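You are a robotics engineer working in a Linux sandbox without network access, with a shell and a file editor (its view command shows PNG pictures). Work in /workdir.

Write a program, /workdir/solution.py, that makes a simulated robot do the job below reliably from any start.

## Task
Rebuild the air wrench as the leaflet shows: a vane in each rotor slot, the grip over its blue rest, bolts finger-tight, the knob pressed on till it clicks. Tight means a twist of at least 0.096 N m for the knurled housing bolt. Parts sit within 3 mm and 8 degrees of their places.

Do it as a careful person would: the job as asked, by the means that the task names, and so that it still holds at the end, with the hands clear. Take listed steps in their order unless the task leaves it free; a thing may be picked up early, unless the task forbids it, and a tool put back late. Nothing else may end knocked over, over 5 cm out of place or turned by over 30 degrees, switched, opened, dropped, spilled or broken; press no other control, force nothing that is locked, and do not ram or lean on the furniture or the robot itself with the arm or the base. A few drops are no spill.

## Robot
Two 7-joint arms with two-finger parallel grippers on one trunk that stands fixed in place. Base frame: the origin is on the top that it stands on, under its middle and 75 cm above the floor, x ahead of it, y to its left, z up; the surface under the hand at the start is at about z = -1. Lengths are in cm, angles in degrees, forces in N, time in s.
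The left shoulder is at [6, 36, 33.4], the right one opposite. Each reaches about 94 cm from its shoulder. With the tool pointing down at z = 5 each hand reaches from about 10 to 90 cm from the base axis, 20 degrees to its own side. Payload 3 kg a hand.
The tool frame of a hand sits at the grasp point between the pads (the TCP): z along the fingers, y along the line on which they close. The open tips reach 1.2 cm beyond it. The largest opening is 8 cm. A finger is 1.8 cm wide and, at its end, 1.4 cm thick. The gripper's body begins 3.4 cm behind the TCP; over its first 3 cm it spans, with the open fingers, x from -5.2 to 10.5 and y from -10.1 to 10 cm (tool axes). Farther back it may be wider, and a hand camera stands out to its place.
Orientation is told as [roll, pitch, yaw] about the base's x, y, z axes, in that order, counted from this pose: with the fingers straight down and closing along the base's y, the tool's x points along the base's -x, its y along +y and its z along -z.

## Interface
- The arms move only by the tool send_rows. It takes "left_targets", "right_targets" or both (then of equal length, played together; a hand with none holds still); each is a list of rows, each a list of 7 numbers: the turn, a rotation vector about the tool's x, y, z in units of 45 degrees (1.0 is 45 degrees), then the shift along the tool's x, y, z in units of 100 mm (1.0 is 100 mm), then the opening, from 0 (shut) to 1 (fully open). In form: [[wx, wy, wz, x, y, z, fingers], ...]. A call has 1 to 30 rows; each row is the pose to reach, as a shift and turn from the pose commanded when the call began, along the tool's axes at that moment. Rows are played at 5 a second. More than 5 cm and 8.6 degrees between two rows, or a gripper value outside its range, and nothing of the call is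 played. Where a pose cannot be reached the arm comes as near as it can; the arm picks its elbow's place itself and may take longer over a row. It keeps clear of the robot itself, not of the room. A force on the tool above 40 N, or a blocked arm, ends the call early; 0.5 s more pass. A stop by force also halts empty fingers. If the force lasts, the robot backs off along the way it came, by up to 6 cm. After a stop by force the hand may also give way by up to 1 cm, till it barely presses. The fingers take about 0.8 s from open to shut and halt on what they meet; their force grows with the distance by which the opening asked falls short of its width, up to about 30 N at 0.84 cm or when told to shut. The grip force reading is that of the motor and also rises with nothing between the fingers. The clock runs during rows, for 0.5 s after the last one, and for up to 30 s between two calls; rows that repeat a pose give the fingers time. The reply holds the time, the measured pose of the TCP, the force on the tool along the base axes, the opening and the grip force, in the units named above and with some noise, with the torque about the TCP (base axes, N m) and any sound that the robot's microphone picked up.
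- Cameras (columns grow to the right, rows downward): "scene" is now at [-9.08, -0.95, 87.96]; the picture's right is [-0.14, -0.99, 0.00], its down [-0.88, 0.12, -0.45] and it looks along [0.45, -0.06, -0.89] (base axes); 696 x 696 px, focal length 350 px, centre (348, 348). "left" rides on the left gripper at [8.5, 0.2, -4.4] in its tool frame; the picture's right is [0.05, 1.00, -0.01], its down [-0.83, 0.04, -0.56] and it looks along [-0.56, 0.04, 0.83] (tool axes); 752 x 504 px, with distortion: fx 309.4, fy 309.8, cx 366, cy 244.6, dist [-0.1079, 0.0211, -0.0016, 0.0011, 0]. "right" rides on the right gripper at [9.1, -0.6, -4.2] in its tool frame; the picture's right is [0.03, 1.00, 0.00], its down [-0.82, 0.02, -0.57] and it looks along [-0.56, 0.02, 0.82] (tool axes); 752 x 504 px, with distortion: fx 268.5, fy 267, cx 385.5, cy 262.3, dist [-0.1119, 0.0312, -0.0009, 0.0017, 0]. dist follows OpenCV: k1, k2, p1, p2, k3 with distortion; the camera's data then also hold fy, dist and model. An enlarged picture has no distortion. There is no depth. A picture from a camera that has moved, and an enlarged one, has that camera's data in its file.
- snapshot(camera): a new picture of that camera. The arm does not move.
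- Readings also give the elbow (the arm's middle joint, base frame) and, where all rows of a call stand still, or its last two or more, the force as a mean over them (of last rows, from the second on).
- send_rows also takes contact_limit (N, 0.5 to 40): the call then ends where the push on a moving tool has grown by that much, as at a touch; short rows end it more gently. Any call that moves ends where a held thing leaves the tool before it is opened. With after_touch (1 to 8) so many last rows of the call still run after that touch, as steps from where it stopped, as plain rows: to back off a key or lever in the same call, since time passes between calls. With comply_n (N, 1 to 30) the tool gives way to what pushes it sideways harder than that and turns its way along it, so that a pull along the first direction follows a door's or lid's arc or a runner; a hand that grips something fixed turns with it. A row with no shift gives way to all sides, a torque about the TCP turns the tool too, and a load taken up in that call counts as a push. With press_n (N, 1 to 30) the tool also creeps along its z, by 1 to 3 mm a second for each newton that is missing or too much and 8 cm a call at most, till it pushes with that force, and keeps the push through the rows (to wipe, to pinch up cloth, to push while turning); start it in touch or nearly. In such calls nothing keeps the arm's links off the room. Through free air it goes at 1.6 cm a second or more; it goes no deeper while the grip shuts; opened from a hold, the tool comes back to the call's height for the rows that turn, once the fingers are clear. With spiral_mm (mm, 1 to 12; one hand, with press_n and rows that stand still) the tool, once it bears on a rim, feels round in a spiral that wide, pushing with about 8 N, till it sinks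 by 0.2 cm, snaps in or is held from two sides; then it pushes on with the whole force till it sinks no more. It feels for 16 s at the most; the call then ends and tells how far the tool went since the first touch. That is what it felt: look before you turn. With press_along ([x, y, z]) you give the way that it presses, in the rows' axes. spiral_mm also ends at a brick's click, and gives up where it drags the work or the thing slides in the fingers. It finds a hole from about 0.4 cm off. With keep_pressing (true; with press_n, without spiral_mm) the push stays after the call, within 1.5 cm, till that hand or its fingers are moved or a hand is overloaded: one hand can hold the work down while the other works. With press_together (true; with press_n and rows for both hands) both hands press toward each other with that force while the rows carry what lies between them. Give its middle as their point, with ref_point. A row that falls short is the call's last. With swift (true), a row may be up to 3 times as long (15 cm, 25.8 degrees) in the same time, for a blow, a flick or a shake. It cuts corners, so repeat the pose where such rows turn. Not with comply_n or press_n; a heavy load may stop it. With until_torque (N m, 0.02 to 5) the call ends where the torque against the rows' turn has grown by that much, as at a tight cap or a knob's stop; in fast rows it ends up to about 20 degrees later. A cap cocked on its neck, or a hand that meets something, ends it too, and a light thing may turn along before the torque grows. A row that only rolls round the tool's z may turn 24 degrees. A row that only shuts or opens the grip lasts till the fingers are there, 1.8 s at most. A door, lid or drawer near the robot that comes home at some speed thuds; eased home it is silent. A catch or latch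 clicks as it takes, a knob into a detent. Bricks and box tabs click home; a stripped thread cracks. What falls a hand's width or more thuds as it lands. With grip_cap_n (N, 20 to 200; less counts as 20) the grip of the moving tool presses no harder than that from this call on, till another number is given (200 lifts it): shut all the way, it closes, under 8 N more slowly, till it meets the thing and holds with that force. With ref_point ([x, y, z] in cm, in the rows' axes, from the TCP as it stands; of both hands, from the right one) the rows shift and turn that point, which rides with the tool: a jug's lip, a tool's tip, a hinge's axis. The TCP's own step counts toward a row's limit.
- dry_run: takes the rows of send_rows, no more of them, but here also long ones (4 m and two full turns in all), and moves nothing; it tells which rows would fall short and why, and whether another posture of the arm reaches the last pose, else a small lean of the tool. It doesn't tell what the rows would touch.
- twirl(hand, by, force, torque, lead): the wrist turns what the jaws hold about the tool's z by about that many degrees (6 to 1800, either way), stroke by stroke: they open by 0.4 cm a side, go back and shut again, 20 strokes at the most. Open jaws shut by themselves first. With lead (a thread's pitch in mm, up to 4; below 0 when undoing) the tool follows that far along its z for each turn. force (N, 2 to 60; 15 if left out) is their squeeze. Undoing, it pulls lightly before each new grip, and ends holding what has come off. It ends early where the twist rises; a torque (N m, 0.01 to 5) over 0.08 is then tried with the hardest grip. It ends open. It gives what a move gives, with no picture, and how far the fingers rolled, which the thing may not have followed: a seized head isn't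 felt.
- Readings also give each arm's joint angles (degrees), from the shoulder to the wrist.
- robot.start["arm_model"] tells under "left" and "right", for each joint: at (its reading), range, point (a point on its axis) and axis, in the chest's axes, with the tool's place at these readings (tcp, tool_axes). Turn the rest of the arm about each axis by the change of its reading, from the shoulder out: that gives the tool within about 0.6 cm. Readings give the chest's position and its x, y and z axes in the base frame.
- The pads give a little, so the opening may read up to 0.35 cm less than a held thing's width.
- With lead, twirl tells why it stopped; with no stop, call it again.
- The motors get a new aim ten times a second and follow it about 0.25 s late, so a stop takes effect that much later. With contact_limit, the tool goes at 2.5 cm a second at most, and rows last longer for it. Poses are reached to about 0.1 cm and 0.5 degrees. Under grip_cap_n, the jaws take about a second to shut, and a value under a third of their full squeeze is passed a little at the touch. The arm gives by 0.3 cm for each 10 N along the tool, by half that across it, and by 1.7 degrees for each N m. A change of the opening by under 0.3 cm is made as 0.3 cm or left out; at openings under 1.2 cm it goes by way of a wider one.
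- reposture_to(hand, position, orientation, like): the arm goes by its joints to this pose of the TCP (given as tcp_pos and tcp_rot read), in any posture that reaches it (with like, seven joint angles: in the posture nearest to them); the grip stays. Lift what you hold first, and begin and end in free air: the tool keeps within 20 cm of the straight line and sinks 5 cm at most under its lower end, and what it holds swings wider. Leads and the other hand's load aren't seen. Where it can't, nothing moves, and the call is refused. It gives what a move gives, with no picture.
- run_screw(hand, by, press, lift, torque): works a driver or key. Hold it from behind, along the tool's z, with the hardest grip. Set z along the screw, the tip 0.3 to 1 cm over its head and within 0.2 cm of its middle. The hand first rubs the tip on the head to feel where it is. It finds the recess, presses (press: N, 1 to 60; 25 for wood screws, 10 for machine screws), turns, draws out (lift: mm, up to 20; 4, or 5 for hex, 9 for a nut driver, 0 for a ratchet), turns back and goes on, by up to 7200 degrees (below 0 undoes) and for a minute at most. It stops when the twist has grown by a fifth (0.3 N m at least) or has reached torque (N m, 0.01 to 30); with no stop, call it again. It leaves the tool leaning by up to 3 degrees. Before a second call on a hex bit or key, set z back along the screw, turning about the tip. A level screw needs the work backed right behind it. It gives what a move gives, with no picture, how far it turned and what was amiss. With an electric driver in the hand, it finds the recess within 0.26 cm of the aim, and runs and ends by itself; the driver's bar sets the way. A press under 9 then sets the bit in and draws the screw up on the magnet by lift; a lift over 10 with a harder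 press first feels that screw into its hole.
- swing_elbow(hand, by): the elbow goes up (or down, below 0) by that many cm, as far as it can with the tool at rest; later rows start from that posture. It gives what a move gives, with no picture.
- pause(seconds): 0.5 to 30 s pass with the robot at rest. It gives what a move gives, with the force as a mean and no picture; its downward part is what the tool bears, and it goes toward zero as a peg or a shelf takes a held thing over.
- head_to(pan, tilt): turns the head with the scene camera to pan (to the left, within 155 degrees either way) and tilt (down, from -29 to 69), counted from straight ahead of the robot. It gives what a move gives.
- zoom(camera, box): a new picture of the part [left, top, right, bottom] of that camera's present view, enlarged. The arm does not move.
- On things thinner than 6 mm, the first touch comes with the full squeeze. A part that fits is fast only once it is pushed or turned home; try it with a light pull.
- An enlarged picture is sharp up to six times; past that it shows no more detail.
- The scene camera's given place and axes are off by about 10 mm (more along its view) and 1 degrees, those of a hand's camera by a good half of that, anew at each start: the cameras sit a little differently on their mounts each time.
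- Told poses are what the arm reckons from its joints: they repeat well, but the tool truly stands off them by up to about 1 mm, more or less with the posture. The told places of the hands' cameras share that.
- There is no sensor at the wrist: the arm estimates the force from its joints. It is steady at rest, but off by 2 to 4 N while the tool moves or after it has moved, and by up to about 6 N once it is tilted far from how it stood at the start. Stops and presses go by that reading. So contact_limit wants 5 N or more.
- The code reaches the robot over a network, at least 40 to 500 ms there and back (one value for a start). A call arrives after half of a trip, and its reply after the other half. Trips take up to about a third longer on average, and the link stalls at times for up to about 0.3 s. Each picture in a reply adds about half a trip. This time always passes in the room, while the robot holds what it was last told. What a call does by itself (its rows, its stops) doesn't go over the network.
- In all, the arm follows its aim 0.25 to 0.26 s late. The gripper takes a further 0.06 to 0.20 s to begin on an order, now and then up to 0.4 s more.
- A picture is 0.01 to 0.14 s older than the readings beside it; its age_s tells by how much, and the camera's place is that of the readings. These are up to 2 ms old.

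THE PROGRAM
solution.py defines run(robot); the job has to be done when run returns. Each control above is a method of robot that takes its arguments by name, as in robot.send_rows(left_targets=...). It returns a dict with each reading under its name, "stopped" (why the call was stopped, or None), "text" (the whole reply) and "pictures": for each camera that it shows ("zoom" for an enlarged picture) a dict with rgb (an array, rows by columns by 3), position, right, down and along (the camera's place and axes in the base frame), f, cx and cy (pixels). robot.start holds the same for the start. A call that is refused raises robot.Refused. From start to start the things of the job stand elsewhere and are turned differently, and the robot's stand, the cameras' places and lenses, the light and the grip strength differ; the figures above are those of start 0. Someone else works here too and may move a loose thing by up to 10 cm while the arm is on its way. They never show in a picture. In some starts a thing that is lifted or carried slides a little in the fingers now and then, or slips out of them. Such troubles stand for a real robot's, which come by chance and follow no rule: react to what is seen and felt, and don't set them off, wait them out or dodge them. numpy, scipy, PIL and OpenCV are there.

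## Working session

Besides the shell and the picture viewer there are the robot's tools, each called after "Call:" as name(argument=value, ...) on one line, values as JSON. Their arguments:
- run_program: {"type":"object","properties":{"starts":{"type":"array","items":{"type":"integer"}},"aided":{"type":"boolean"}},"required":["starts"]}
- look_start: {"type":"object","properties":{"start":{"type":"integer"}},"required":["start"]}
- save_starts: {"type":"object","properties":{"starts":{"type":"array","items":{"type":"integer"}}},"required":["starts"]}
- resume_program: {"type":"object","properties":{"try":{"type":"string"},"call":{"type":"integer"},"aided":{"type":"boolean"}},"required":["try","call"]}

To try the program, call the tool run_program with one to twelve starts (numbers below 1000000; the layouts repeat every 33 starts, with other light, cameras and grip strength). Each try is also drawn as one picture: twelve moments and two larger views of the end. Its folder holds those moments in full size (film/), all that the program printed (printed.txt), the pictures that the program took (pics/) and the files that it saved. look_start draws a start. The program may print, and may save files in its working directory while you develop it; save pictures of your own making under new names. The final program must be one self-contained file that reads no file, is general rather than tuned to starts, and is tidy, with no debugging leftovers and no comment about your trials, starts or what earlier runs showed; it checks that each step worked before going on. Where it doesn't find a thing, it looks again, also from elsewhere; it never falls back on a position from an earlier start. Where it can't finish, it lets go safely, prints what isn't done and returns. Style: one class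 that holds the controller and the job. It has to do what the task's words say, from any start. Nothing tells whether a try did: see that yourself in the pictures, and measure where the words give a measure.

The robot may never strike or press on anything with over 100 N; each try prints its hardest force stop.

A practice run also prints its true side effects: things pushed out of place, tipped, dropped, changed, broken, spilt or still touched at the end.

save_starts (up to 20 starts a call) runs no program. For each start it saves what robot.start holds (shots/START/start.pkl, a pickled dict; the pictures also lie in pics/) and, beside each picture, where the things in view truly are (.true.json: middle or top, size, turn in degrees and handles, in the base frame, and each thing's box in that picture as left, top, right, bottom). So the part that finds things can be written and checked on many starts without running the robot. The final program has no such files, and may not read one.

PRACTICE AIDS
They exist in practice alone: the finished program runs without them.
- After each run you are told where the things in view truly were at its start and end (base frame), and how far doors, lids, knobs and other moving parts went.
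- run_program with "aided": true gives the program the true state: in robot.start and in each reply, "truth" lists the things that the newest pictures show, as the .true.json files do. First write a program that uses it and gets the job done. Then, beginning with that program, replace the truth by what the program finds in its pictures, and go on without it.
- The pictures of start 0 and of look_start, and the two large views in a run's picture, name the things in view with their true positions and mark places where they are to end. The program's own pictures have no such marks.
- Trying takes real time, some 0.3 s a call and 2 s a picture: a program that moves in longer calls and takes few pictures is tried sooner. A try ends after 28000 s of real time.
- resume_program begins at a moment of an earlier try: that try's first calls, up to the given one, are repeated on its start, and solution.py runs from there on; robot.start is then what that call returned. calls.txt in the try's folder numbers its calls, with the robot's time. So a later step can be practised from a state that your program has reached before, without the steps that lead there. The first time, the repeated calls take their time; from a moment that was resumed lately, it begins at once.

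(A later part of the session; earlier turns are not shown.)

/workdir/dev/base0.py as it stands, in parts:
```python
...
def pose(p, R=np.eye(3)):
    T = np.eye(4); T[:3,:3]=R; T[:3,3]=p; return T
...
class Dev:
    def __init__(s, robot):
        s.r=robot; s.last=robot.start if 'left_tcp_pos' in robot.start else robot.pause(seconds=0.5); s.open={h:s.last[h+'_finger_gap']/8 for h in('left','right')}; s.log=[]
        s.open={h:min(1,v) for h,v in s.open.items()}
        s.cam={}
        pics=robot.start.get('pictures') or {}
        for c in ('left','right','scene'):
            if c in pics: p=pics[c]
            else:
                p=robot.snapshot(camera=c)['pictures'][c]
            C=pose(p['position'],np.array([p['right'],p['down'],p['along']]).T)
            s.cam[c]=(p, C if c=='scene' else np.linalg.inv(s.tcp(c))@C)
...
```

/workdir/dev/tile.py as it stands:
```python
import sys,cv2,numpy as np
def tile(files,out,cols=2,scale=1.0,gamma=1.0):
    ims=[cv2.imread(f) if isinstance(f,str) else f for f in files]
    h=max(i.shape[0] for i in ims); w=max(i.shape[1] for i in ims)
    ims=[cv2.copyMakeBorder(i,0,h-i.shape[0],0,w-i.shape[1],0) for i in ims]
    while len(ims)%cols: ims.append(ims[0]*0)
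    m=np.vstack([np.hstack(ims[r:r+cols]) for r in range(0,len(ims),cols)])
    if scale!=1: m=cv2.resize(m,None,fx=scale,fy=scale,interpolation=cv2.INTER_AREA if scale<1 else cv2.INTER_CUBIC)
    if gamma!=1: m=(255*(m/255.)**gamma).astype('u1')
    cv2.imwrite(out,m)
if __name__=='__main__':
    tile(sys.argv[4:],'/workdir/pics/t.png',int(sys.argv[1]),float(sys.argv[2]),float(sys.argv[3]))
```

View /workdir/pics/t.png

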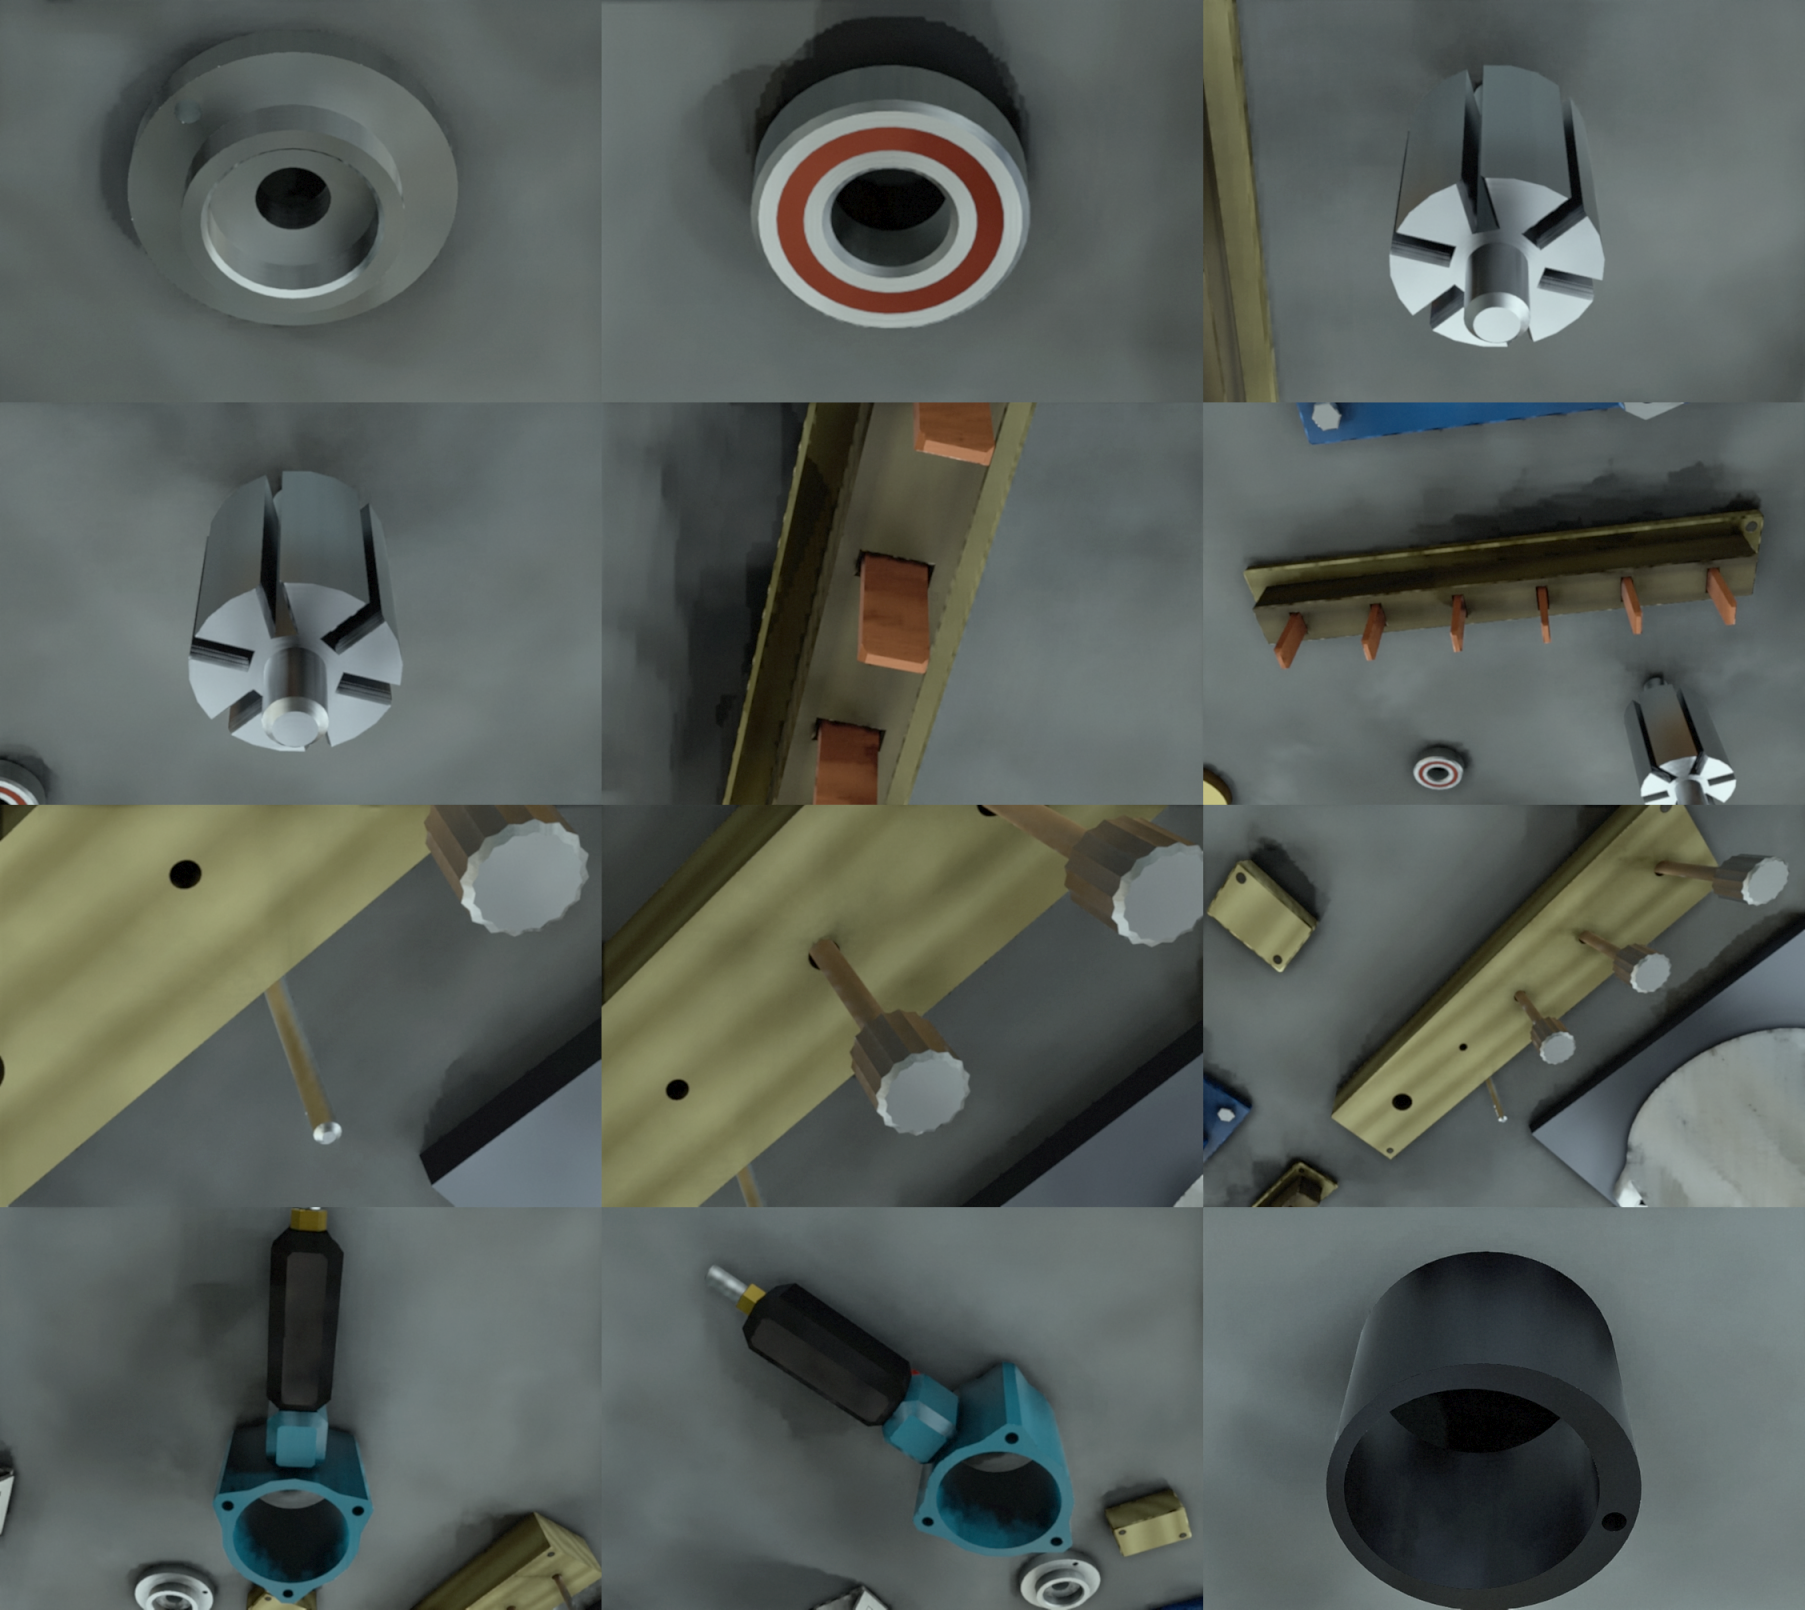

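```bash
cd /workdir; cat > dev/geo.py <<'EOF'
"""dev: parametric multi-view edge fit, to measure parts"""
import numpy as np, cv2, pickle
from scipy.spatial.transform import Rotation as Rot
from scipy.ndimage import gaussian_filter1d
from base0 import pose, tool
inv=np.linalg.inv
def se3(v): return pose(v[:3],Rot.from_rotvec(v[3:6],degrees=True).as_matrix())
def ap(T,P): return P@T[:3,:3].T+T[:3,3]
class V:
    def __init__(s,name):
        d=pickle.load(open(name+'.pkl','rb')); p=d['pic']; s.name=name; s.hand=d['cam']; s.read=d['read']
        s.bgr=cv2.imread(name+'.png'); s.im=np.sqrt(s.bgr.astype('f4')+8)*20
        R=Rot.from_matrix(np.array([p['right'],p['down'],p['along']]).T).as_matrix()
        s.told=pose(p['position'],R); s.C=s.told; s.f=p['f']; s.c=np.array([p['cx'],p['cy']])-.5
    def proj(s,P,C=None):
        q=ap(inv(s.C if C is None else C),P); return s.f*q[...,:2]/q[...,2:]+s.c
    def ray(s,uv):
        d=s.C[:3,:3]@np.r_[(np.array(uv)-s.c)/s.f,1]; return d/np.linalg.norm(d)
    def onz(s,uv,z):
        d=s.ray(uv); return s.C[:3,3]+d*(z-s.C[2,3])/d[2]
    def rect(s,T,hx,hy,res,grid=1.0):
        xs=np.arange(-hx,hx,res); ys=-np.arange(-hy,hy,res); X,Y=np.meshgrid(xs,ys)
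        uv=s.proj(ap(T,np.stack([X,Y,0*X],-1))).astype('f4'); im=cv2.remap(s.bgr,uv[...,0],uv[...,1],cv2.INTER_CUBIC)
        im=(255*(im/255.)**.7).astype('u1')
        if grid:
            for gx in np.arange(-np.floor(hx),hx,grid):
                for gy in np.arange(-np.floor(hy),hy,grid):
                    cv2.drawMarker(im,(int(round((gx+hx)/res)),int(round((gy+hy)/res))),(0,255,0) if abs(gx)+abs(gy)>1e-6 else (0,0,255),0,5)
        return im
def tri(obs):
    A=0;b=0
    for v,uv in obs:
        d=v.ray(uv); M=np.eye(3)-np.outer(d,d); A=A+M; b=b+M@v.C[:3,3]
    return np.linalg.solve(A,b)
class Drum:
    def __init__(s,z0,z1,r0,r1=None,at=(0,0),n=48): s.z=(z0,z1); s.r=(r0,r0 if r1 is None else r1); s.at=np.array(at,float); s.n=n
    def has(s,P):
        t=(P[...,2]-s.z[0])/(s.z[1]-s.z[0]); return (t>=0)&(t<=1)&(np.hypot(P[...,0]-s.at[0],P[...,1]-s.at[1])<s.r[0]+t*(s.r[1]-s.r[0]))
    def edges(s,eye):
        a=np.arange(s.n)*2*np.pi/s.n; c=np.c_[np.cos(a),np.sin(a),0*a]; t=np.c_[-np.sin(a),np.cos(a),0*a]
        P=[c*r+[*s.at,z] for z,r in zip(s.z,s.r)]; T=[t,t]; L=[np.zeros(2*s.n,bool)]
        e=eye[:2]-s.at; b=np.arctan2(e[1],e[0]); w=np.arccos(min(1,s.r[0]/np.hypot(*e)))
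        for k in(-1,1):
            u=(np.arange(8)+.5)/8; r=s.r[0]+u*(s.r[1]-s.r[0])
            P.append(np.c_[s.at[0]+r*np.cos(b+k*w),s.at[1]+r*np.sin(b+k*w),s.z[0]+u*(s.z[1]-s.z[0])]); T.append(np.tile([0,0,1.],(8,1))); L.append(np.full(8,abs(s.r[0]-s.r[1])<1e-2))
        return np.vstack(P),np.vstack(T),np.hstack(L)
class Prism:
    def __init__(s,z0,z1,pts,n=3): s.z=(z0,z1); s.p=np.array(pts,float); s.n=n
    def has(s,P):
        m=(P[...,2]>=s.z[0])&(P[...,2]<=s.z[1]); Q=P[m]; a=s.p; b=np.roll(a,-1,0); x=Q[:,:1]; y=Q[:,1:2]
        m[m]=(((a[:,1]>y)!=(b[:,1]>y))&(x<a[:,0]+(y-a[:,1])*(b[:,0]-a[:,0])/(b[:,1]-a[:,1]+1e-12))).sum(1)%2==1
        return m
    def edges(s,eye):
        P=[];T=[];u=((np.arange(s.n)+.5)/s.n)[:,None]
        for a,b in zip(s.p,np.roll(s.p,-1,0)):
            for A,B in (([*a,s.z[0]],[*b,s.z[0]]),([*a,s.z[1]],[*b,s.z[1]]),([*a,s.z[0]],[*a,s.z[1]])):
                A=np.array(A);B=np.array(B); P.append(A+u*(B-A)); T.append(np.tile((B-A)/np.linalg.norm(B-A),(s.n,1)))
        return np.vstack(P),np.vstack(T),np.zeros(len(P)*s.n,bool)
def Box(x0,x1,y0,y1,z0,z1,turn=0,n=5):
    a=np.radians(turn); R=np.array([[np.cos(a),-np.sin(a)],[np.sin(a),np.cos(a)]])
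    return Prism(z0,z1,np.array([[x0,y0],[x1,y0],[x1,y1],[x0,y1]])@R.T,n)
class Solid:
    def __init__(s,add,cut=(),hide=()): s.add=list(add); s.cut=list(cut); s.hide=list(hide)
    def has(s,P):
        m=np.any([a.has(P) for a in s.add],0)
        for c in s.cut: m&=~c.has(P)
        for c in s.hide: m|=c.has(P)
        return m
    def edges(s,eye):
        e=[p.edges(eye) for p in s.add+s.cut]; return [np.concatenate(x) for x in zip(*e)]
    def visible(s,eye):
        P,T,L=s.edges(eye); a=np.cross(T,[.31,.17,.93]); a/=np.linalg.norm(a,axis=1)[:,None]; b=np.cross(T,a); w=np.arange(36)*np.pi/18
        fr=s.has(P[:,None]+.012*(a[:,None]*np.cos(w)[:,None]+b[:,None]*np.sin(w)[:,None])).mean(1)
        ok=(fr>.1)&(fr<.92)&((abs(fr-.5)>.07)|L)
        d=eye-P; d/=np.linalg.norm(d,axis=1)[:,None]; t=np.r_[.03,.06,.1,np.arange(.15,9,.1)]
        ok[ok]=~s.has(P[ok][:,None]+d[ok][:,None]*t[:,None]).any(1)
        return ok
def fit(views,par,free,model,place,cam=None,ranges=(12,6,3,2,2),prior={},show=None,quiet=False):
    """model(par)->Solid; place(par,i)->T; cam(par,v)->C"""
    par=dict(par)
    def pts(par,i,v,m=None):
        C=cam(par,v) if cam else v.C; T=place(par,i); S=model(par); eye=ap(inv(T),C[:3,3])
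        if m is None: m=S.visible(eye)
        P,Tn,_=S.edges(eye); uv=v.proj(ap(T,P[m]),C); t=v.proj(ap(T,P[m]+.01*Tn[m]),C)-uv
        return uv,t/np.linalg.norm(t,axis=1)[:,None],m
    for rg in ranges:
        Js=[];Gs=[];ids=[]; off=np.arange(-rg-2,rg+2.01,.25)
        for i,v in enumerate(views):
            uv,t,m=pts(par,i,v); n=t@np.array([[0,1],[-1,0]])
            J=np.stack([((pts({**par,k:par[k]+1e-4},i,v,m)[0]-uv)*n).sum(1)/1e-4 for k in free],1)
            prof=0
            for a in(-2,-1,0,1,2):
                q=(uv[:,None]+n[:,None]*off[:,None]+a*t[:,None]).astype('f4'); prof=prof+cv2.remap(v.im,q[...,0],q[...,1],cv2.INTER_CUBIC,borderMode=cv2.BORDER_REPLICATE)/5
            g=np.linalg.norm(gaussian_filter1d(prof,3.5,axis=1,order=1,mode='nearest'),axis=2)*4
            g[(uv<3).any(1)|(uv>np.array(v.im.shape[1::-1])-4).any(1)]=0
            Js.append(J);Gs.append(g);ids.append(np.full(len(J),i))
        J=np.vstack(Js);G=np.vstack(Gs);ids=np.hstack(ids)
        pk=np.zeros_like(G); pk[:,1:-1]=(G[:,1:-1]>G[:,:-2])&(G[:,1:-1]>=G[:,2:]); W=pk*G**2/(G**2+36)
        x=np.zeros(len(free)); L=np.diag([1/prior.get(k,3)**2 for k in free])
        for sg in np.geomspace(rg*.7,max(.5,rg/6),25):
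            d=off-(J@x)[:,None]; w=W*np.exp(-d**2/2/sg**2); s=w.sum(1); r=(w*d).sum(1)/(s+1e-9); wt=s/(s+.3)
            H=J.T@(J*wt[:,None])+L; x+=np.linalg.solve(H,J.T@(wt*r)-L@x)
        for k,dx in zip(free,x): par[k]+=dx
    sd=np.sqrt(np.diag(inv(H)))*.4
    if not quiet:
        print(' '.join(f'{k}={par[k]:.3f}'+(f'(±{e:.2f})' if e>.02 else '') for k,e in zip(free,sd)))
        print('rms/support',[(round(float(np.sqrt((wt*r*r)[ids==i].sum()/wt[ids==i].sum())),2),round(float(wt[ids==i].mean()),2)) for i in range(len(views))])
    if show is not None:
        from tile import tile
        ims=[]
        for i in show:
            v=views[i]; im=(255*(v.bgr/255.)**.7).astype('u1')
            for p in pts(par,i,v)[0]: cv2.circle(im,tuple(int(c) for c in np.round(p*16)),16,(0,255,0),-1,cv2.LINE_AA,4)
            ims.append(im)
        tile(ims,'/workdir/pics/t.png',min(2,len(ims)))
    return par
def polar(r,a): return (r*np.cos(np.radians(a)),r*np.sin(np.radians(a)))
def place(p,i=0): return pose([p['x'],p['y'],p['z']],Rot.from_euler('ZYX',[p['yaw'],p.get('pit',0),p.get('rol',0)],degrees=True).as_matrix())
EOF
cat > dev/m1.py <<'EOF'
from geo import *
from tile import tile
from scipy.optimize import least_squares
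vs=[V(f'../runs/004_start0/fix{i}') for i in range(4)]
obs=[[(201,297),(458,408),(500,175),(262,289)],[(238,159),(250,401),(521,304),(275,197)],[(433,122),(126,255),(402,379),(393,162)],[(551,241),(252,74),(262,349),(487,229)]]
def res(x):
    T=place(dict(x=x[0],y=x[1],z=x[2],yaw=x[3])); P=np.array([[*polar(x[4],a),0] for a in(0,120,240)]+[[x[5],0,x[6]]])
    return np.concatenate([(v.proj(ap(T,P),v.told@se3(x[7:]))-o).ravel() for v,o in zip(vs,obs)]+[x[7:]])
r=least_squares(res,np.r_[36,-9,4.5,-90,3.5,2.4,-.3,np.zeros(6)]); print(r.x.round(3),r.fun.std())
x=r.x; T=place(dict(x=x[0],y=x[1],z=x[2],yaw=x[3]))
for v in vs: v.C=v.told@se3(x[7:])
cv2.imwrite('../pics/t.png',vs[2].rect(T,4.5,4.5,.0125))
for uv in [(87,237),(91,268),(158,311),(182,340),(233,370),(294,386),(354,386),(398,402),(430,394),(444,359),(480,327),(502,283),(500,230),(478,177),(475,98),(441,82),(375,106),(303,101),(236,116),(181,151),(149,197)]:
    q=ap(inv(T),vs[2].onz(uv,x[2])); print(np.hypot(*q[:2]).round(2),np.degrees(np.arctan2(q[1],q[0])).round(1),end=' | ')
EOF
cd dev; python3 m1.py
```

```text
[ 3.6512e+01 -8.6550e+00  2.3300e+00 -9.1358e+01  4.0740e+00  2.7710e+00
 -3.3600e-01  2.7000e-02 -1.8870e+00  4.9000e-02 -7.8000e-02  2.8300e-01
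  6.0000e-03] 0.726876012175299
4.84 114.8 | 4.88 124.8 | 3.9 144.2 | 3.98 158.8 | 3.97 -179.9 | 3.97 -157.6 | 3.97 -136.6 | 4.84 -125.2 | 4.93 -115.5 | 4.11 -103.3 | 4.07 -85.2 | 3.99 -65.5 | 3.85 -44.1 | 3.86 -22.6 | 4.92 -4.2 | 4.84 4.2 | 3.92 16.0 | 3.86 35.6 | 3.82 55.1 | 3.78 75.6 | 3.75 96.0 | 
```

View /workdir/pics/t.png

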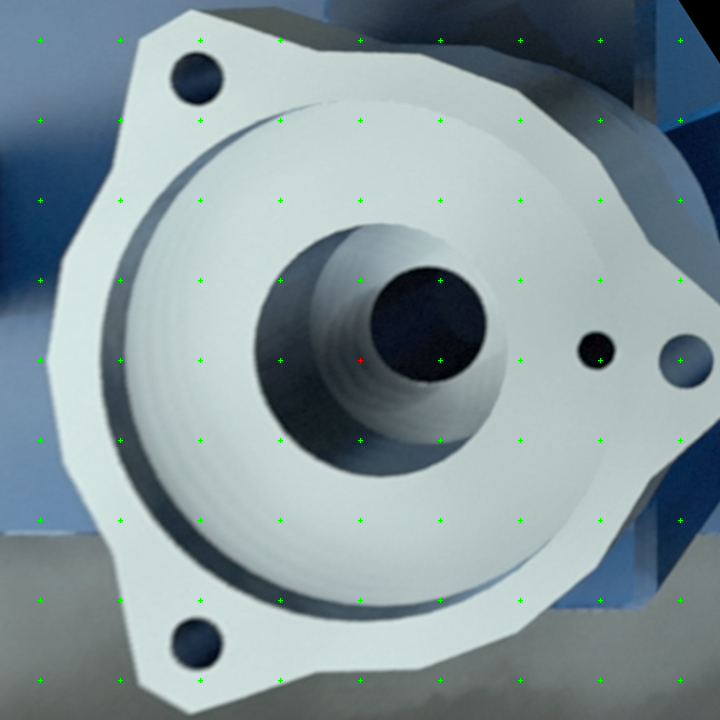

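```bash
cd /workdir; cat > dev/m2.py <<'EOF'
from geo import *
from scipy.optimize import least_squares
vs=[V(f'../runs/004_start0/fix{i}') for i in range(4)]
obs=[[(201,297),(458,408),(500,175),(262,289)],[(238,159),(250,401),(521,304),(275,197)],[(433,122),(126,255),(402,379),(393,162)],[(551,241),(252,74),(262,349),(487,229)]]
def res(x):
    T=place(dict(x=x[0],y=x[1],z=x[2],yaw=x[3])); P=np.array([[*polar(x[4],a),0] for a in(0,120,240)]+[[x[5],0,x[6]]])
    return np.concatenate([(v.proj(ap(T,P),v.told@se3(x[7:]))-o).ravel() for v,o in zip(vs,obs)]+[x[7:],[(x[4]-3.6)*1e3]])
r=least_squares(res,np.r_[36,-9,4.5,-90,3.5,2.4,-.3,np.zeros(6)]); x=r.x; print(x.round(2))
def lobes(p):
    return [polar(r,a+k) for k in(0,120,240) for r,a in [(p['rl'],-p['al']),(p['rl'],p['al']),(p['ro'],p['a1']),(p['ro'],p['a2']),(p['ro'],60),(p['ro'],120-p['a2']),(p['ro'],120-p['a1'])]]
def nose(p):
    return Solid([Prism(p['zf'],0,lobes(p))],[Drum(p['zr'],1,p['rr'],n=96),Drum(p['zp'],p['zr']+1e-3,p['rp'],at=(p['e'],0)),Drum(-4,p['zp']+1e-3,p['rs'],at=(p['e'],0),n=32),Drum(-2,p['zr']+1e-3,p['rpin'],at=(p['xpin'],0),n=16)]+[Drum(-2,1e-3,p['rb'],at=polar(p['R'],a),n=24) for a in(0,120,240)]) if 0 else Solid([Prism(p['zf'],0,lobes(p)),Drum(-2,-.5,3.0,n=1)],[Drum(p['zr'],1e-3,p['rr'],n=96),Drum(p['zp'],p['zr']+1e-3,p['rp'],at=(p['e'],0)),Drum(-4,p['zp']+1e-3,p['rs'],at=(p['e'],0),n=32),Drum(-2,p['zr']+1e-3,p['rpin'],at=(p['xpin'],0),n=16)]+[Drum(-2,1e-3,p['rb'],at=polar(p['R'],a),n=24) for a in(0,120,240)])
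p=dict(x=x[0],y=x[1],z=x[2],yaw=x[3],rl=4.3,al=4.7,ro=3.45,a1=22,a2=41,zf=-.8,zr=x[6],rr=2.87,zp=-1.1,rp=1.41,e=.22,rs=.7,rpin=.22,xpin=x[5],rb=.29,R=3.6,pit=0,rol=0)
p.update({f'c{i}':x[7+i] for i in range(6)})
cam=lambda p,v: v.told@se3(np.array([p[f'c{i}'] for i in range(6)]))
free=[k for k in p if k not in('pit','rol')]
p=fit(vs,p,[k for k in free if k!='R'],nose,place,cam,ranges=(5,3,2))
vs+=[V(f'../runs/005_start0/fix{i}') for i in range(5)]
p=fit(vs,p,['x','y','z','yaw']+[f'c{i}' for i in range(6)],nose,place,cam,ranges=(15,8,4))
p=fit(vs,p,free,nose,place,cam,ranges=(5,4,3,3,2))
p=fit(vs,p,free+['pit','rol'],nose,place,cam,ranges=(3,3,2))
pickle.dump(p,open('nose0.pkl','wb'))
for v in vs:
    v.C=cam(p,v); q=fit([v],p,['x','y','z','yaw'],nose,place,ranges=(4,2,2),quiet=True); print(v.name,[round(q[k]-p[k],3) for k in('x','y','z','yaw')])
EOF
cd dev; time python3 m2.py | sed 's/np.float64//g'
```

```text
[ 3.639e+01 -8.700e+00  3.520e+00 -9.135e+01  3.600e+00  2.450e+00
 -3.000e-01  5.000e-02 -1.000e+00  9.500e-01 -9.000e-02  3.100e-01
  0.000e+00]
x=36.323 y=-8.494 z=-3.074(±0.16) yaw=-79.549(±0.48) rl=4.311 al=4.390(±0.03) ro=3.457 a1=22.241(±0.09) a2=40.951(±0.13) zf=-1.109 zr=-0.299 rr=2.883 zp=-1.105 rp=1.437 e=0.004 rs=0.705 rpin=0.206 xpin=2.457 rb=0.292 c0=-1.900(±0.08) c1=-4.488(±0.10) c2=6.512(±0.13) c3=0.083 c4=7.035(±0.27) c5=-9.723(±0.40)
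rms/support [(0.3, 0.64), (0.46, 0.6), (0.49, 0.57), (0.42, 0.6)]
x=36.320 y=-8.491 z=-3.321 yaw=-79.238(±0.02) c0=-1.978 c1=-4.563 c2=6.710 c3=0.281 c4=7.341 c5=-9.951
rms/support [(0.41, 0.64), (0.52, 0.63), (0.54, 0.63), (0.52, 0.63), (0.82, 0.24), (0.64, 0.07), (0.75, 0.06), (0.66, 0.11), (0.69, 0.09)]
x=36.336 y=-8.476 z=-3.440 yaw=-79.033(±0.02) rl=4.403 al=4.393(±0.03) ro=3.531 a1=22.279(±0.08) a2=41.034(±0.12) zf=-1.137 zr=-0.306 rr=2.944 zp=-1.130 rp=1.467 e=0.004 rs=0.721 rpin=0.210 xpin=2.509 rb=0.298 R=3.677 c0=-2.036 c1=-4.705 c2=6.529 c3=0.077 c4=7.356 c5=-10.147
rms/support [(0.31, 0.64), (0.45, 0.6), (0.48, 0.57), (0.41, 0.6), (0.59, 0.19), (0.55, 0.05), (0.44, 0.08), (0.54, 0.07), (0.59, 0.09)]
x=36.334 y=-8.484 z=-3.361 yaw=-79.403(±0.02) rl=4.378 al=4.387(±0.03) ro=3.510 a1=22.227(±0.08) a2=41.051(±0.12) zf=-1.130 zr=-0.307 rr=2.927 zp=-1.126 rp=1.458 e=0.003 rs=0.717 rpin=0.209 xpin=2.493 rb=0.297 R=3.655 c0=-1.999 c1=-4.636 c2=6.535 c3=0.180 c4=7.294 c5=-9.814(±0.02) pit=-0.003 rol=-0.003
rms/support [(0.36, 0.62), (0.45, 0.58), (0.47, 0.57), (0.41, 0.59), (0.6, 0.2), (0.61, 0.04), (0.62, 0.06), (0.54, 0.08), (0.55, 0.08)]
../runs/004_start0/fix0 [(0.006), (0.005), (-0.005), (0.003)]
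../runs/004_start0/fix1 [(-0.002), (-0.027), (0.025), (0.051)]
../runs/004_start0/fix2 [(-0.009), (-0.004), (0.002), (0.018)]
../runs/004_start0/fix3 [(0.0), (0.003), (-0.009), (0.019)]
../runs/005_start0/fix0 [(0.064), (-0.049), (-0.052), (-0.003)]
../runs/005_start0/fix1 [(-0.003), (-0.078), (0.1), (-1.602)]
../runs/005_start0/fix2 [(0.057), (-0.034), (0.312), (-0.883)]
../runs/005_start0/fix3 [(-0.081), (-0.121), (0.05), (1.488)]
../runs/005_start0/fix4 [(-0.094), (0.01), (-0.016), (1.635)]
real	0m7.831s
user	0m9.279s
sys	0m0.112s
```

```bash
cd /workdir/dev; python3 - <<'EOF'
s=open('m2.py').read()
s=s.replace("def lobes","""ex=[V(f'../runs/005_start0/fix{i}') for i in range(5)]
for v in ex:
    T=place(dict(x=x[0],y=x[1],z=x[2]+x[9],yaw=x[3])); P=np.array([[*polar(x[4],a),0] for a in(0,120,240)]+[[x[5],0,x[6]]]); c=x[7:].copy(); c[2]=0
    uv=v.proj(ap(T,P),v.told@se3(c)); g=v.im[...,2]; g=cv2.GaussianBlur(g,(0,0),7)-cv2.GaussianBlur(g,(0,0),14)
    sc=sum(g[int(b)-25:int(b)+26,int(a)-25:int(a)+26] for a,b in uv); j,i=np.unravel_index(sc.argmin(),sc.shape); uv+=(i-25,j-25); o=[]
    for a,b in uv:
        sc=g[int(b)-10:int(b)+11,int(a)-10:int(a)+11]; j,i=np.unravel_index(sc.argmin(),sc.shape); o.append((int(a)-10+i,int(b)-10+j))
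    vs.append(v); obs.append(o)
r=least_squares(lambda x:res(x)[:-1],x,loss='soft_l1'); x=r.x; print(x.round(2),r.fun.std())
def lobes""")
s=s.replace("p=fit(vs,p,[k for k in free if k!='R'],nose,place,cam,ranges=(5,3,2))\nvs+=[V(f'../runs/005_start0/fix{i}') for i in range(5)]\n","").replace("ranges=(15,8,4)","ranges=(4,)").replace("e=.22","e=0").replace('zf=-.8','zf=-1.1')
open('m2.py','w').write(s)
EOF
python3 m2.py | sed 's/np.float64//g'
```

```text
[ 3.639e+01 -8.700e+00  3.520e+00 -9.135e+01  3.600e+00  2.450e+00
 -3.000e-01  5.000e-02 -1.000e+00  9.500e-01 -9.000e-02  3.100e-01
  0.000e+00]Traceback (most recent call last):
  File "/workdir/dev/m2.py", line 13, in <module>
    sc=sum(g[int(b)-25:int(b)+26,int(a)-25:int(a)+26] for a,b in uv); j,i=np.unravel_index(sc.argmin(),sc.shape); uv+=(i-25,j-25); o=[]
ValueError: operands could not be broadcast together with shapes (51,51) (26,51) 
```

```bash
cd /workdir/dev; sed -i 's/g=v.im\[...,2\];/g=cv2.copyMakeBorder(v.im[...,2],0,60,0,60,cv2.BORDER_REPLICATE);/' m2.py; python3 m2.py | sed 's/np.float64//g'; cd ../runs/005_start0;  python3 ../../dev/tile.py 3 0.5 0.7 fix?.png base0.png
```

```text
[ 3.639e+01 -8.700e+00  3.520e+00 -9.135e+01  3.600e+00  2.450e+00
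 -3.000e-01  5.000e-02 -1.000e+00  9.500e-01 -9.000e-02  3.100e-01
  0.000e+00]
[ 3.637e+01 -8.680e+00  2.910e+00 -9.116e+01  3.550e+00  2.430e+00
 -2.800e-01  3.000e-02 -1.230e+00  1.600e+00  2.600e-01  3.900e-01
 -1.000e-01] 7.245456481468997
x=36.391 y=-8.691 z=2.945 yaw=-91.441(±0.03) c0=0.034 c1=-1.325 c2=1.443 c3=-0.112 c4=0.379 c5=0.079(±0.03)
rms/support [(0.54, 0.57), (0.87, 0.42), (0.63, 0.54), (0.56, 0.59), (0.48, 0.6), (0.65, 0.1), (0.7, 0.07), (0.81, 0.1), (0.73, 0.52)]
x=36.387 y=-8.694 z=2.955 yaw=-91.427(±0.03) rl=4.261 al=4.386(±0.02) ro=3.414 a1=22.144(±0.07) a2=41.045(±0.11) zf=-1.090 zr=-0.299 rr=2.851 zp=-1.095 rp=1.420 e=0.002 rs=0.702 rpin=0.206 xpin=2.427 rb=0.291 R=3.557 c0=0.041 c1=-1.283 c2=1.559 c3=-0.018 c4=0.365 c5=0.076(±0.03)
rms/support [(0.52, 0.52), (0.64, 0.37), (0.58, 0.43), (0.39, 0.61), (0.33, 0.64), (0.54, 0.07), (0.49, 0.06), (0.58, 0.09), (0.35, 0.62)]
x=36.387 y=-8.695 z=2.957 yaw=-91.438(±0.03) rl=4.265 al=4.372(±0.02) ro=3.418 a1=22.129(±0.07) a2=41.039(±0.11) zf=-1.089 zr=-0.299 rr=2.853 zp=-1.095 rp=1.421 e=0.002 rs=0.702 rpin=0.206 xpin=2.429 rb=0.291 R=3.560 c0=0.039 c1=-1.284 c2=1.546 c3=-0.024 c4=0.372 c5=0.074(±0.03) pit=0.074 rol=0.080
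rms/support [(0.51, 0.53), (0.65, 0.37), (0.58, 0.44), (0.41, 0.61), (0.32, 0.64), (0.53, 0.07), (0.51, 0.06), (0.56, 0.09), (0.35, 0.63)]
../runs/004_start0/fix0 [(-0.01), (-0.007), (-0.006), (0.043)]
../runs/004_start0/fix1 [(0.003), (-0.0), (0.032), (0.038)]
../runs/004_start0/fix2 [(-0.016), (-0.011), (0.013), (0.022)]
../runs/004_start0/fix3 [(0.009), (0.001), (0.002), (-0.016)]
../runs/005_start0/fix0 [(-0.002), (0.002), (0.008), (0.032)]
../runs/005_start0/fix1 [(0.136), (-0.034), (-0.654), (-1.695)]
../runs/005_start0/fix2 [(0.091), (0.049), (0.206), (0.218)]
../runs/005_start0/fix3 [(-0.022), (-0.427), (0.443), (0.251)]
../runs/005_start0/fix4 [(-0.016), (-0.001), (-0.027), (-0.01)]
```

View /workdir/pics/t.png

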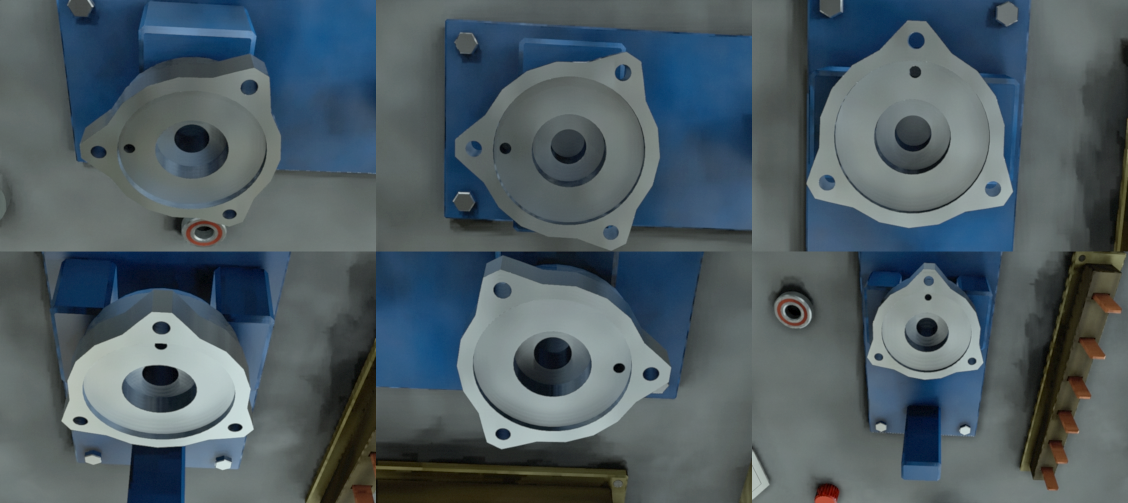

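```bash
cd /workdir/dev; python3 - <<'EOF'
s=open('m2.py').read()
s=s.replace("r=least_squares(lambda x","obs[5:8]=[[(194,296),(470,466),(494,144),(258,296)],[(328,80),(150,364),(480,376),(326,144)],[(322,151),(156,329),(480,337),(322,187)]]\nr=least_squares(lambda x")
open('m2.py','w').write(s)
EOF
python3 m2.py | sed 's/np.float64//g' | tail -18
```

```text
[ 3.637e+01 -8.690e+00  5.100e+00 -9.040e+01  3.550e+00  2.420e+00
 -2.800e-01 -3.000e-02 -1.100e-01 -1.500e-01 -2.000e-01  5.800e-01
 -8.800e-01] 2.303686570012569
x=36.389 y=-8.690 z=5.147 yaw=-91.184(±0.02) c0=0.023 c1=-0.104 c2=-0.378 c3=-0.198 c4=0.413 c5=-0.148(±0.02)
rms/support [(0.66, 0.5), (0.91, 0.33), (0.68, 0.51), (0.57, 0.59), (0.47, 0.59), (0.58, 0.6), (0.57, 0.57), (0.52, 0.59), (0.68, 0.54)]
x=36.387 y=-8.692 z=5.137 yaw=-91.303(±0.02) rl=4.256 al=4.377(±0.02) ro=3.412 a1=22.269(±0.06) a2=41.069(±0.09) zf=-1.084 zr=-0.292 rr=2.846 zp=-1.089 rp=1.420 e=0.002 rs=0.702 rpin=0.207 xpin=2.422 rb=0.292 R=3.554 c0=0.036 c1=-0.069 c2=-0.216 c3=-0.101 c4=0.372 c5=-0.036(±0.02)
rms/support [(0.65, 0.29), (0.66, 0.35), (0.6, 0.42), (0.4, 0.62), (0.36, 0.62), (0.4, 0.65), (0.4, 0.61), (0.46, 0.58), (0.36, 0.63)]
x=36.386 y=-8.692 z=5.137 yaw=-91.286(±0.02) rl=4.256 al=4.382(±0.02) ro=3.412 a1=22.278(±0.06) a2=41.042(±0.09) zf=-1.082 zr=-0.292 rr=2.845 zp=-1.089 rp=1.420 e=0.003 rs=0.702 rpin=0.207 xpin=2.422 rb=0.292 R=3.554 c0=0.034 c1=-0.070 c2=-0.213 c3=-0.102 c4=0.377 c5=-0.063(±0.02) pit=0.065 rol=0.013
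rms/support [(0.65, 0.28), (0.67, 0.35), (0.61, 0.42), (0.4, 0.61), (0.36, 0.62), (0.4, 0.65), (0.4, 0.61), (0.45, 0.58), (0.36, 0.64)]
../runs/004_start0/fix0 [(-0.021), (-0.027), (-0.005), (0.046)]
../runs/004_start0/fix1 [(0.006), (-0.002), (0.033), (-0.002)]
../runs/004_start0/fix2 [(-0.019), (-0.01), (0.009), (0.03)]
../runs/004_start0/fix3 [(-0.0), (0.001), (-0.011), (-0.035)]
../runs/005_start0/fix0 [(-0.008), (-0.007), (0.013), (0.03)]
../runs/005_start0/fix1 [(-0.005), (0.006), (0.004), (0.042)]
../runs/005_start0/fix2 [(-0.002), (0.005), (0.002), (0.021)]
../runs/005_start0/fix3 [(0.005), (-0.001), (-0.001), (0.058)]
../runs/005_start0/fix4 [(-0.007), (-0.002), (-0.014), (-0.025)]
```

```bash
cd /workdir/dev; cat > m3.py <<'EOF'
from geo import *
from tile import tile
N=pickle.load(open('nose0.pkl','rb')); HE=se3(np.array([N[f'c{i}'] for i in range(6)])); TN=place({**N,'pit':0,'rol':0})
def L(n):
    v=V('../runs/005_start0/'+n)
    if v.hand=='right': v.C=v.told@HE
    return v
e=1e-3
def go(names,p,model,posef=('x','y','z','yaw'),fixed=(),r0=(25,15,8,4),show=None):
    vs=[L(n) for n in names]; print(names)
    for i in range(len(vs)): p[f'u{i}']=p[f'v{i}']=0
    cam=lambda p,v: v.C@se3(np.array([p[f'u{vs.index(v)}'],p[f'v{vs.index(v)}'],0,0,0,0]))
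    pr={k:.002 for k in p if k[0] in 'uv' and k[1:].isdigit()}
    p=fit(vs,p,list(posef),model,place,ranges=r0,quiet=True)
    p=fit(vs,p,[k for k in p if k not in fixed],model,place,cam,ranges=(7,5,3,2,2),prior=pr,show=[0]); 
    ims.append(cv2.imread('../pics/t.png')); return p
ims=[]
if __name__=='__main__':
    go(['rear1','rear0'],dict(x=44.1,y=-22,z=-.97,yaw=-133,r=2.8,h=.8,rh=1.75,H=1.6,rp=1.42,rc=1.5,zc=1.52,zp=.8,rs=.62,xp=2.42,rq=.23),
      lambda p:Solid([Drum(0,p['h'],p['r']),Drum(p['h']-e,p['H'],p['rh'])],[Drum(p['zp'],p['zc']+e,p['rp']),Drum(p['zc'],p['H']+e,p['rp'],p['rc']),Drum(-e,p['zp']+e,p['rs']),Drum(-e,p['h']+e,p['rq'],at=(p['xp'],0),n=24)]))
    go(['bear0','bear1'],dict(x=46.7,y=-7.4,z=-.97,yaw=0,r=1.4,h=.8,c=.08,ri=.6,ci=.08,s0=.85,s1=1.13),
      lambda p:Solid([Drum(p['c'],p['h']-p['c'],p['r']),Drum(p['h']-p['c'],p['h'],p['r'],p['r']-p['c']),Drum(p['h']-e,p['h']+.015,p['s1'])],[Drum(-e,p['h']-p['ci']+e,p['ri']),Drum(p['h']-p['ci'],p['h']+e,p['ri'],p['ri']+p['ci']),Drum(p['h'],p['h']+.016,p['s0'])]),posef='xyz',fixed=['yaw'])
    def rotor(p):
        pts=[]
        for k in range(0,360,60):
            R=Rot.from_euler('z',k,degrees=True).as_matrix()[:2,:2]; w=p['w']; xo=np.sqrt(p['r']**2-w*w); a=np.degrees(np.arcsin(w/p['r']))
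            pts+=[R@q for q in [(xo,-w),(p['ri'],-w),(p['ri'],w),(xo,w)]+[polar(p['r'],a+(60-2*a)*j/4) for j in(1,2,3)]]
        return Solid([Prism(p['z0'],p['z1'],pts),Drum(p['z1'],p['H']-p['c'],p['rs']),Drum(p['H']-p['c'],p['H'],p['rs'],p['rs']-p['c'])])
    go(['rotor0','rotor1'],dict(x=16.6,y=-8.5,z=-.97,yaw=-165,r=2,w=.19,ri=.85,z0=2,z1=6.4,H=8.1,c=.15,rs=.56),rotor,fixed=['z'])
    go(['cyl0','cyl1'],dict(x=33.9,y=19.8,z=-.97,yaw=50,r=2.8,h=4.4,ri=2.28,e=-.2,xp=2.42,rq=.23),
      lambda p:Solid([Drum(0,p['h'],p['r'])],[Drum(-e,p['h']+e,p['ri'],at=(p['e'],0)),Drum(-e,p['h']+e,p['rq'],at=(p['xp'],0),n=24)]),r0=(50,30,20,10,5))
    for n,xy in (('cyl0',(33.9,19.8)),('cyl1',(33.9,19.8))):
      go([n],dict(x=33.9,y=19.8,z=-.97,yaw=50,r=2.8,h=4.4,ri=2.28,e=-.2,xp=2.42,rq=.23),
      lambda p:Solid([Drum(0,p['h'],p['r'])],[Drum(-e,p['h']+e,p['ri'],at=(p['e'],0)),Drum(-e,p['h']+e,p['rq'],at=(p['xp'],0),n=24)]),r0=(50,30,20,10,5),fixed=['r'])
    tile(ims[:3]+ims[4:5],'../pics/t.png',2,.8)
EOF
python3 m3.py | sed 's/np.float64//g; s/ u0=.*//'
```

```text
['rear1', 'rear0']
x=44.089 y=-21.979 z=-0.915 yaw=-133.325(±0.04) r=2.801 h=0.797 rh=1.849 H=1.587 rp=1.421 rc=1.515 zc=1.484 zp=0.797 rs=0.636 xp=2.420 rq=0.221
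rms/support [(0.28, 0.66), (0.32, 0.58)]
['bear0', 'bear1']
x=46.724 y=-7.434 z=-0.925 r=1.402 h=0.805 c=0.083 ri=0.601 ci=0.083 s0=0.869 s1=1.136
rms/support [(0.35, 0.65), (0.36, 0.63)]
['rotor0', 'rotor1']
x=16.626 y=-8.495 yaw=-140.975(±0.05) r=2.006 w=0.067 ri=0.867 z0=2.184 z1=6.495 H=8.083 c=0.180 rs=0.585
rms/support [(0.4, 0.56), (0.35, 0.57)]
['cyl0', 'cyl1']
x=33.505 y=19.757 z=0.218 yaw=50.023(±0.04) r=2.830 h=4.382 ri=2.295 e=-0.217 xp=2.461 rq=0.227
rms/support [(0.47, 0.14), (0.39, 0.61)]
['cyl0']
x=33.877 y=19.355 z=0.228 yaw=61.912(±0.11) h=4.340 ri=2.292 e=-0.220 xp=2.294 rq=0.352
rms/support [(0.48, 0.44)]
['cyl1']
x=33.559 y=19.861 z=0.405 yaw=50.000(±0.05) h=4.332 ri=2.270 e=-0.218 xp=2.431 rq=0.224
rms/support [(0.38, 0.62)]
```

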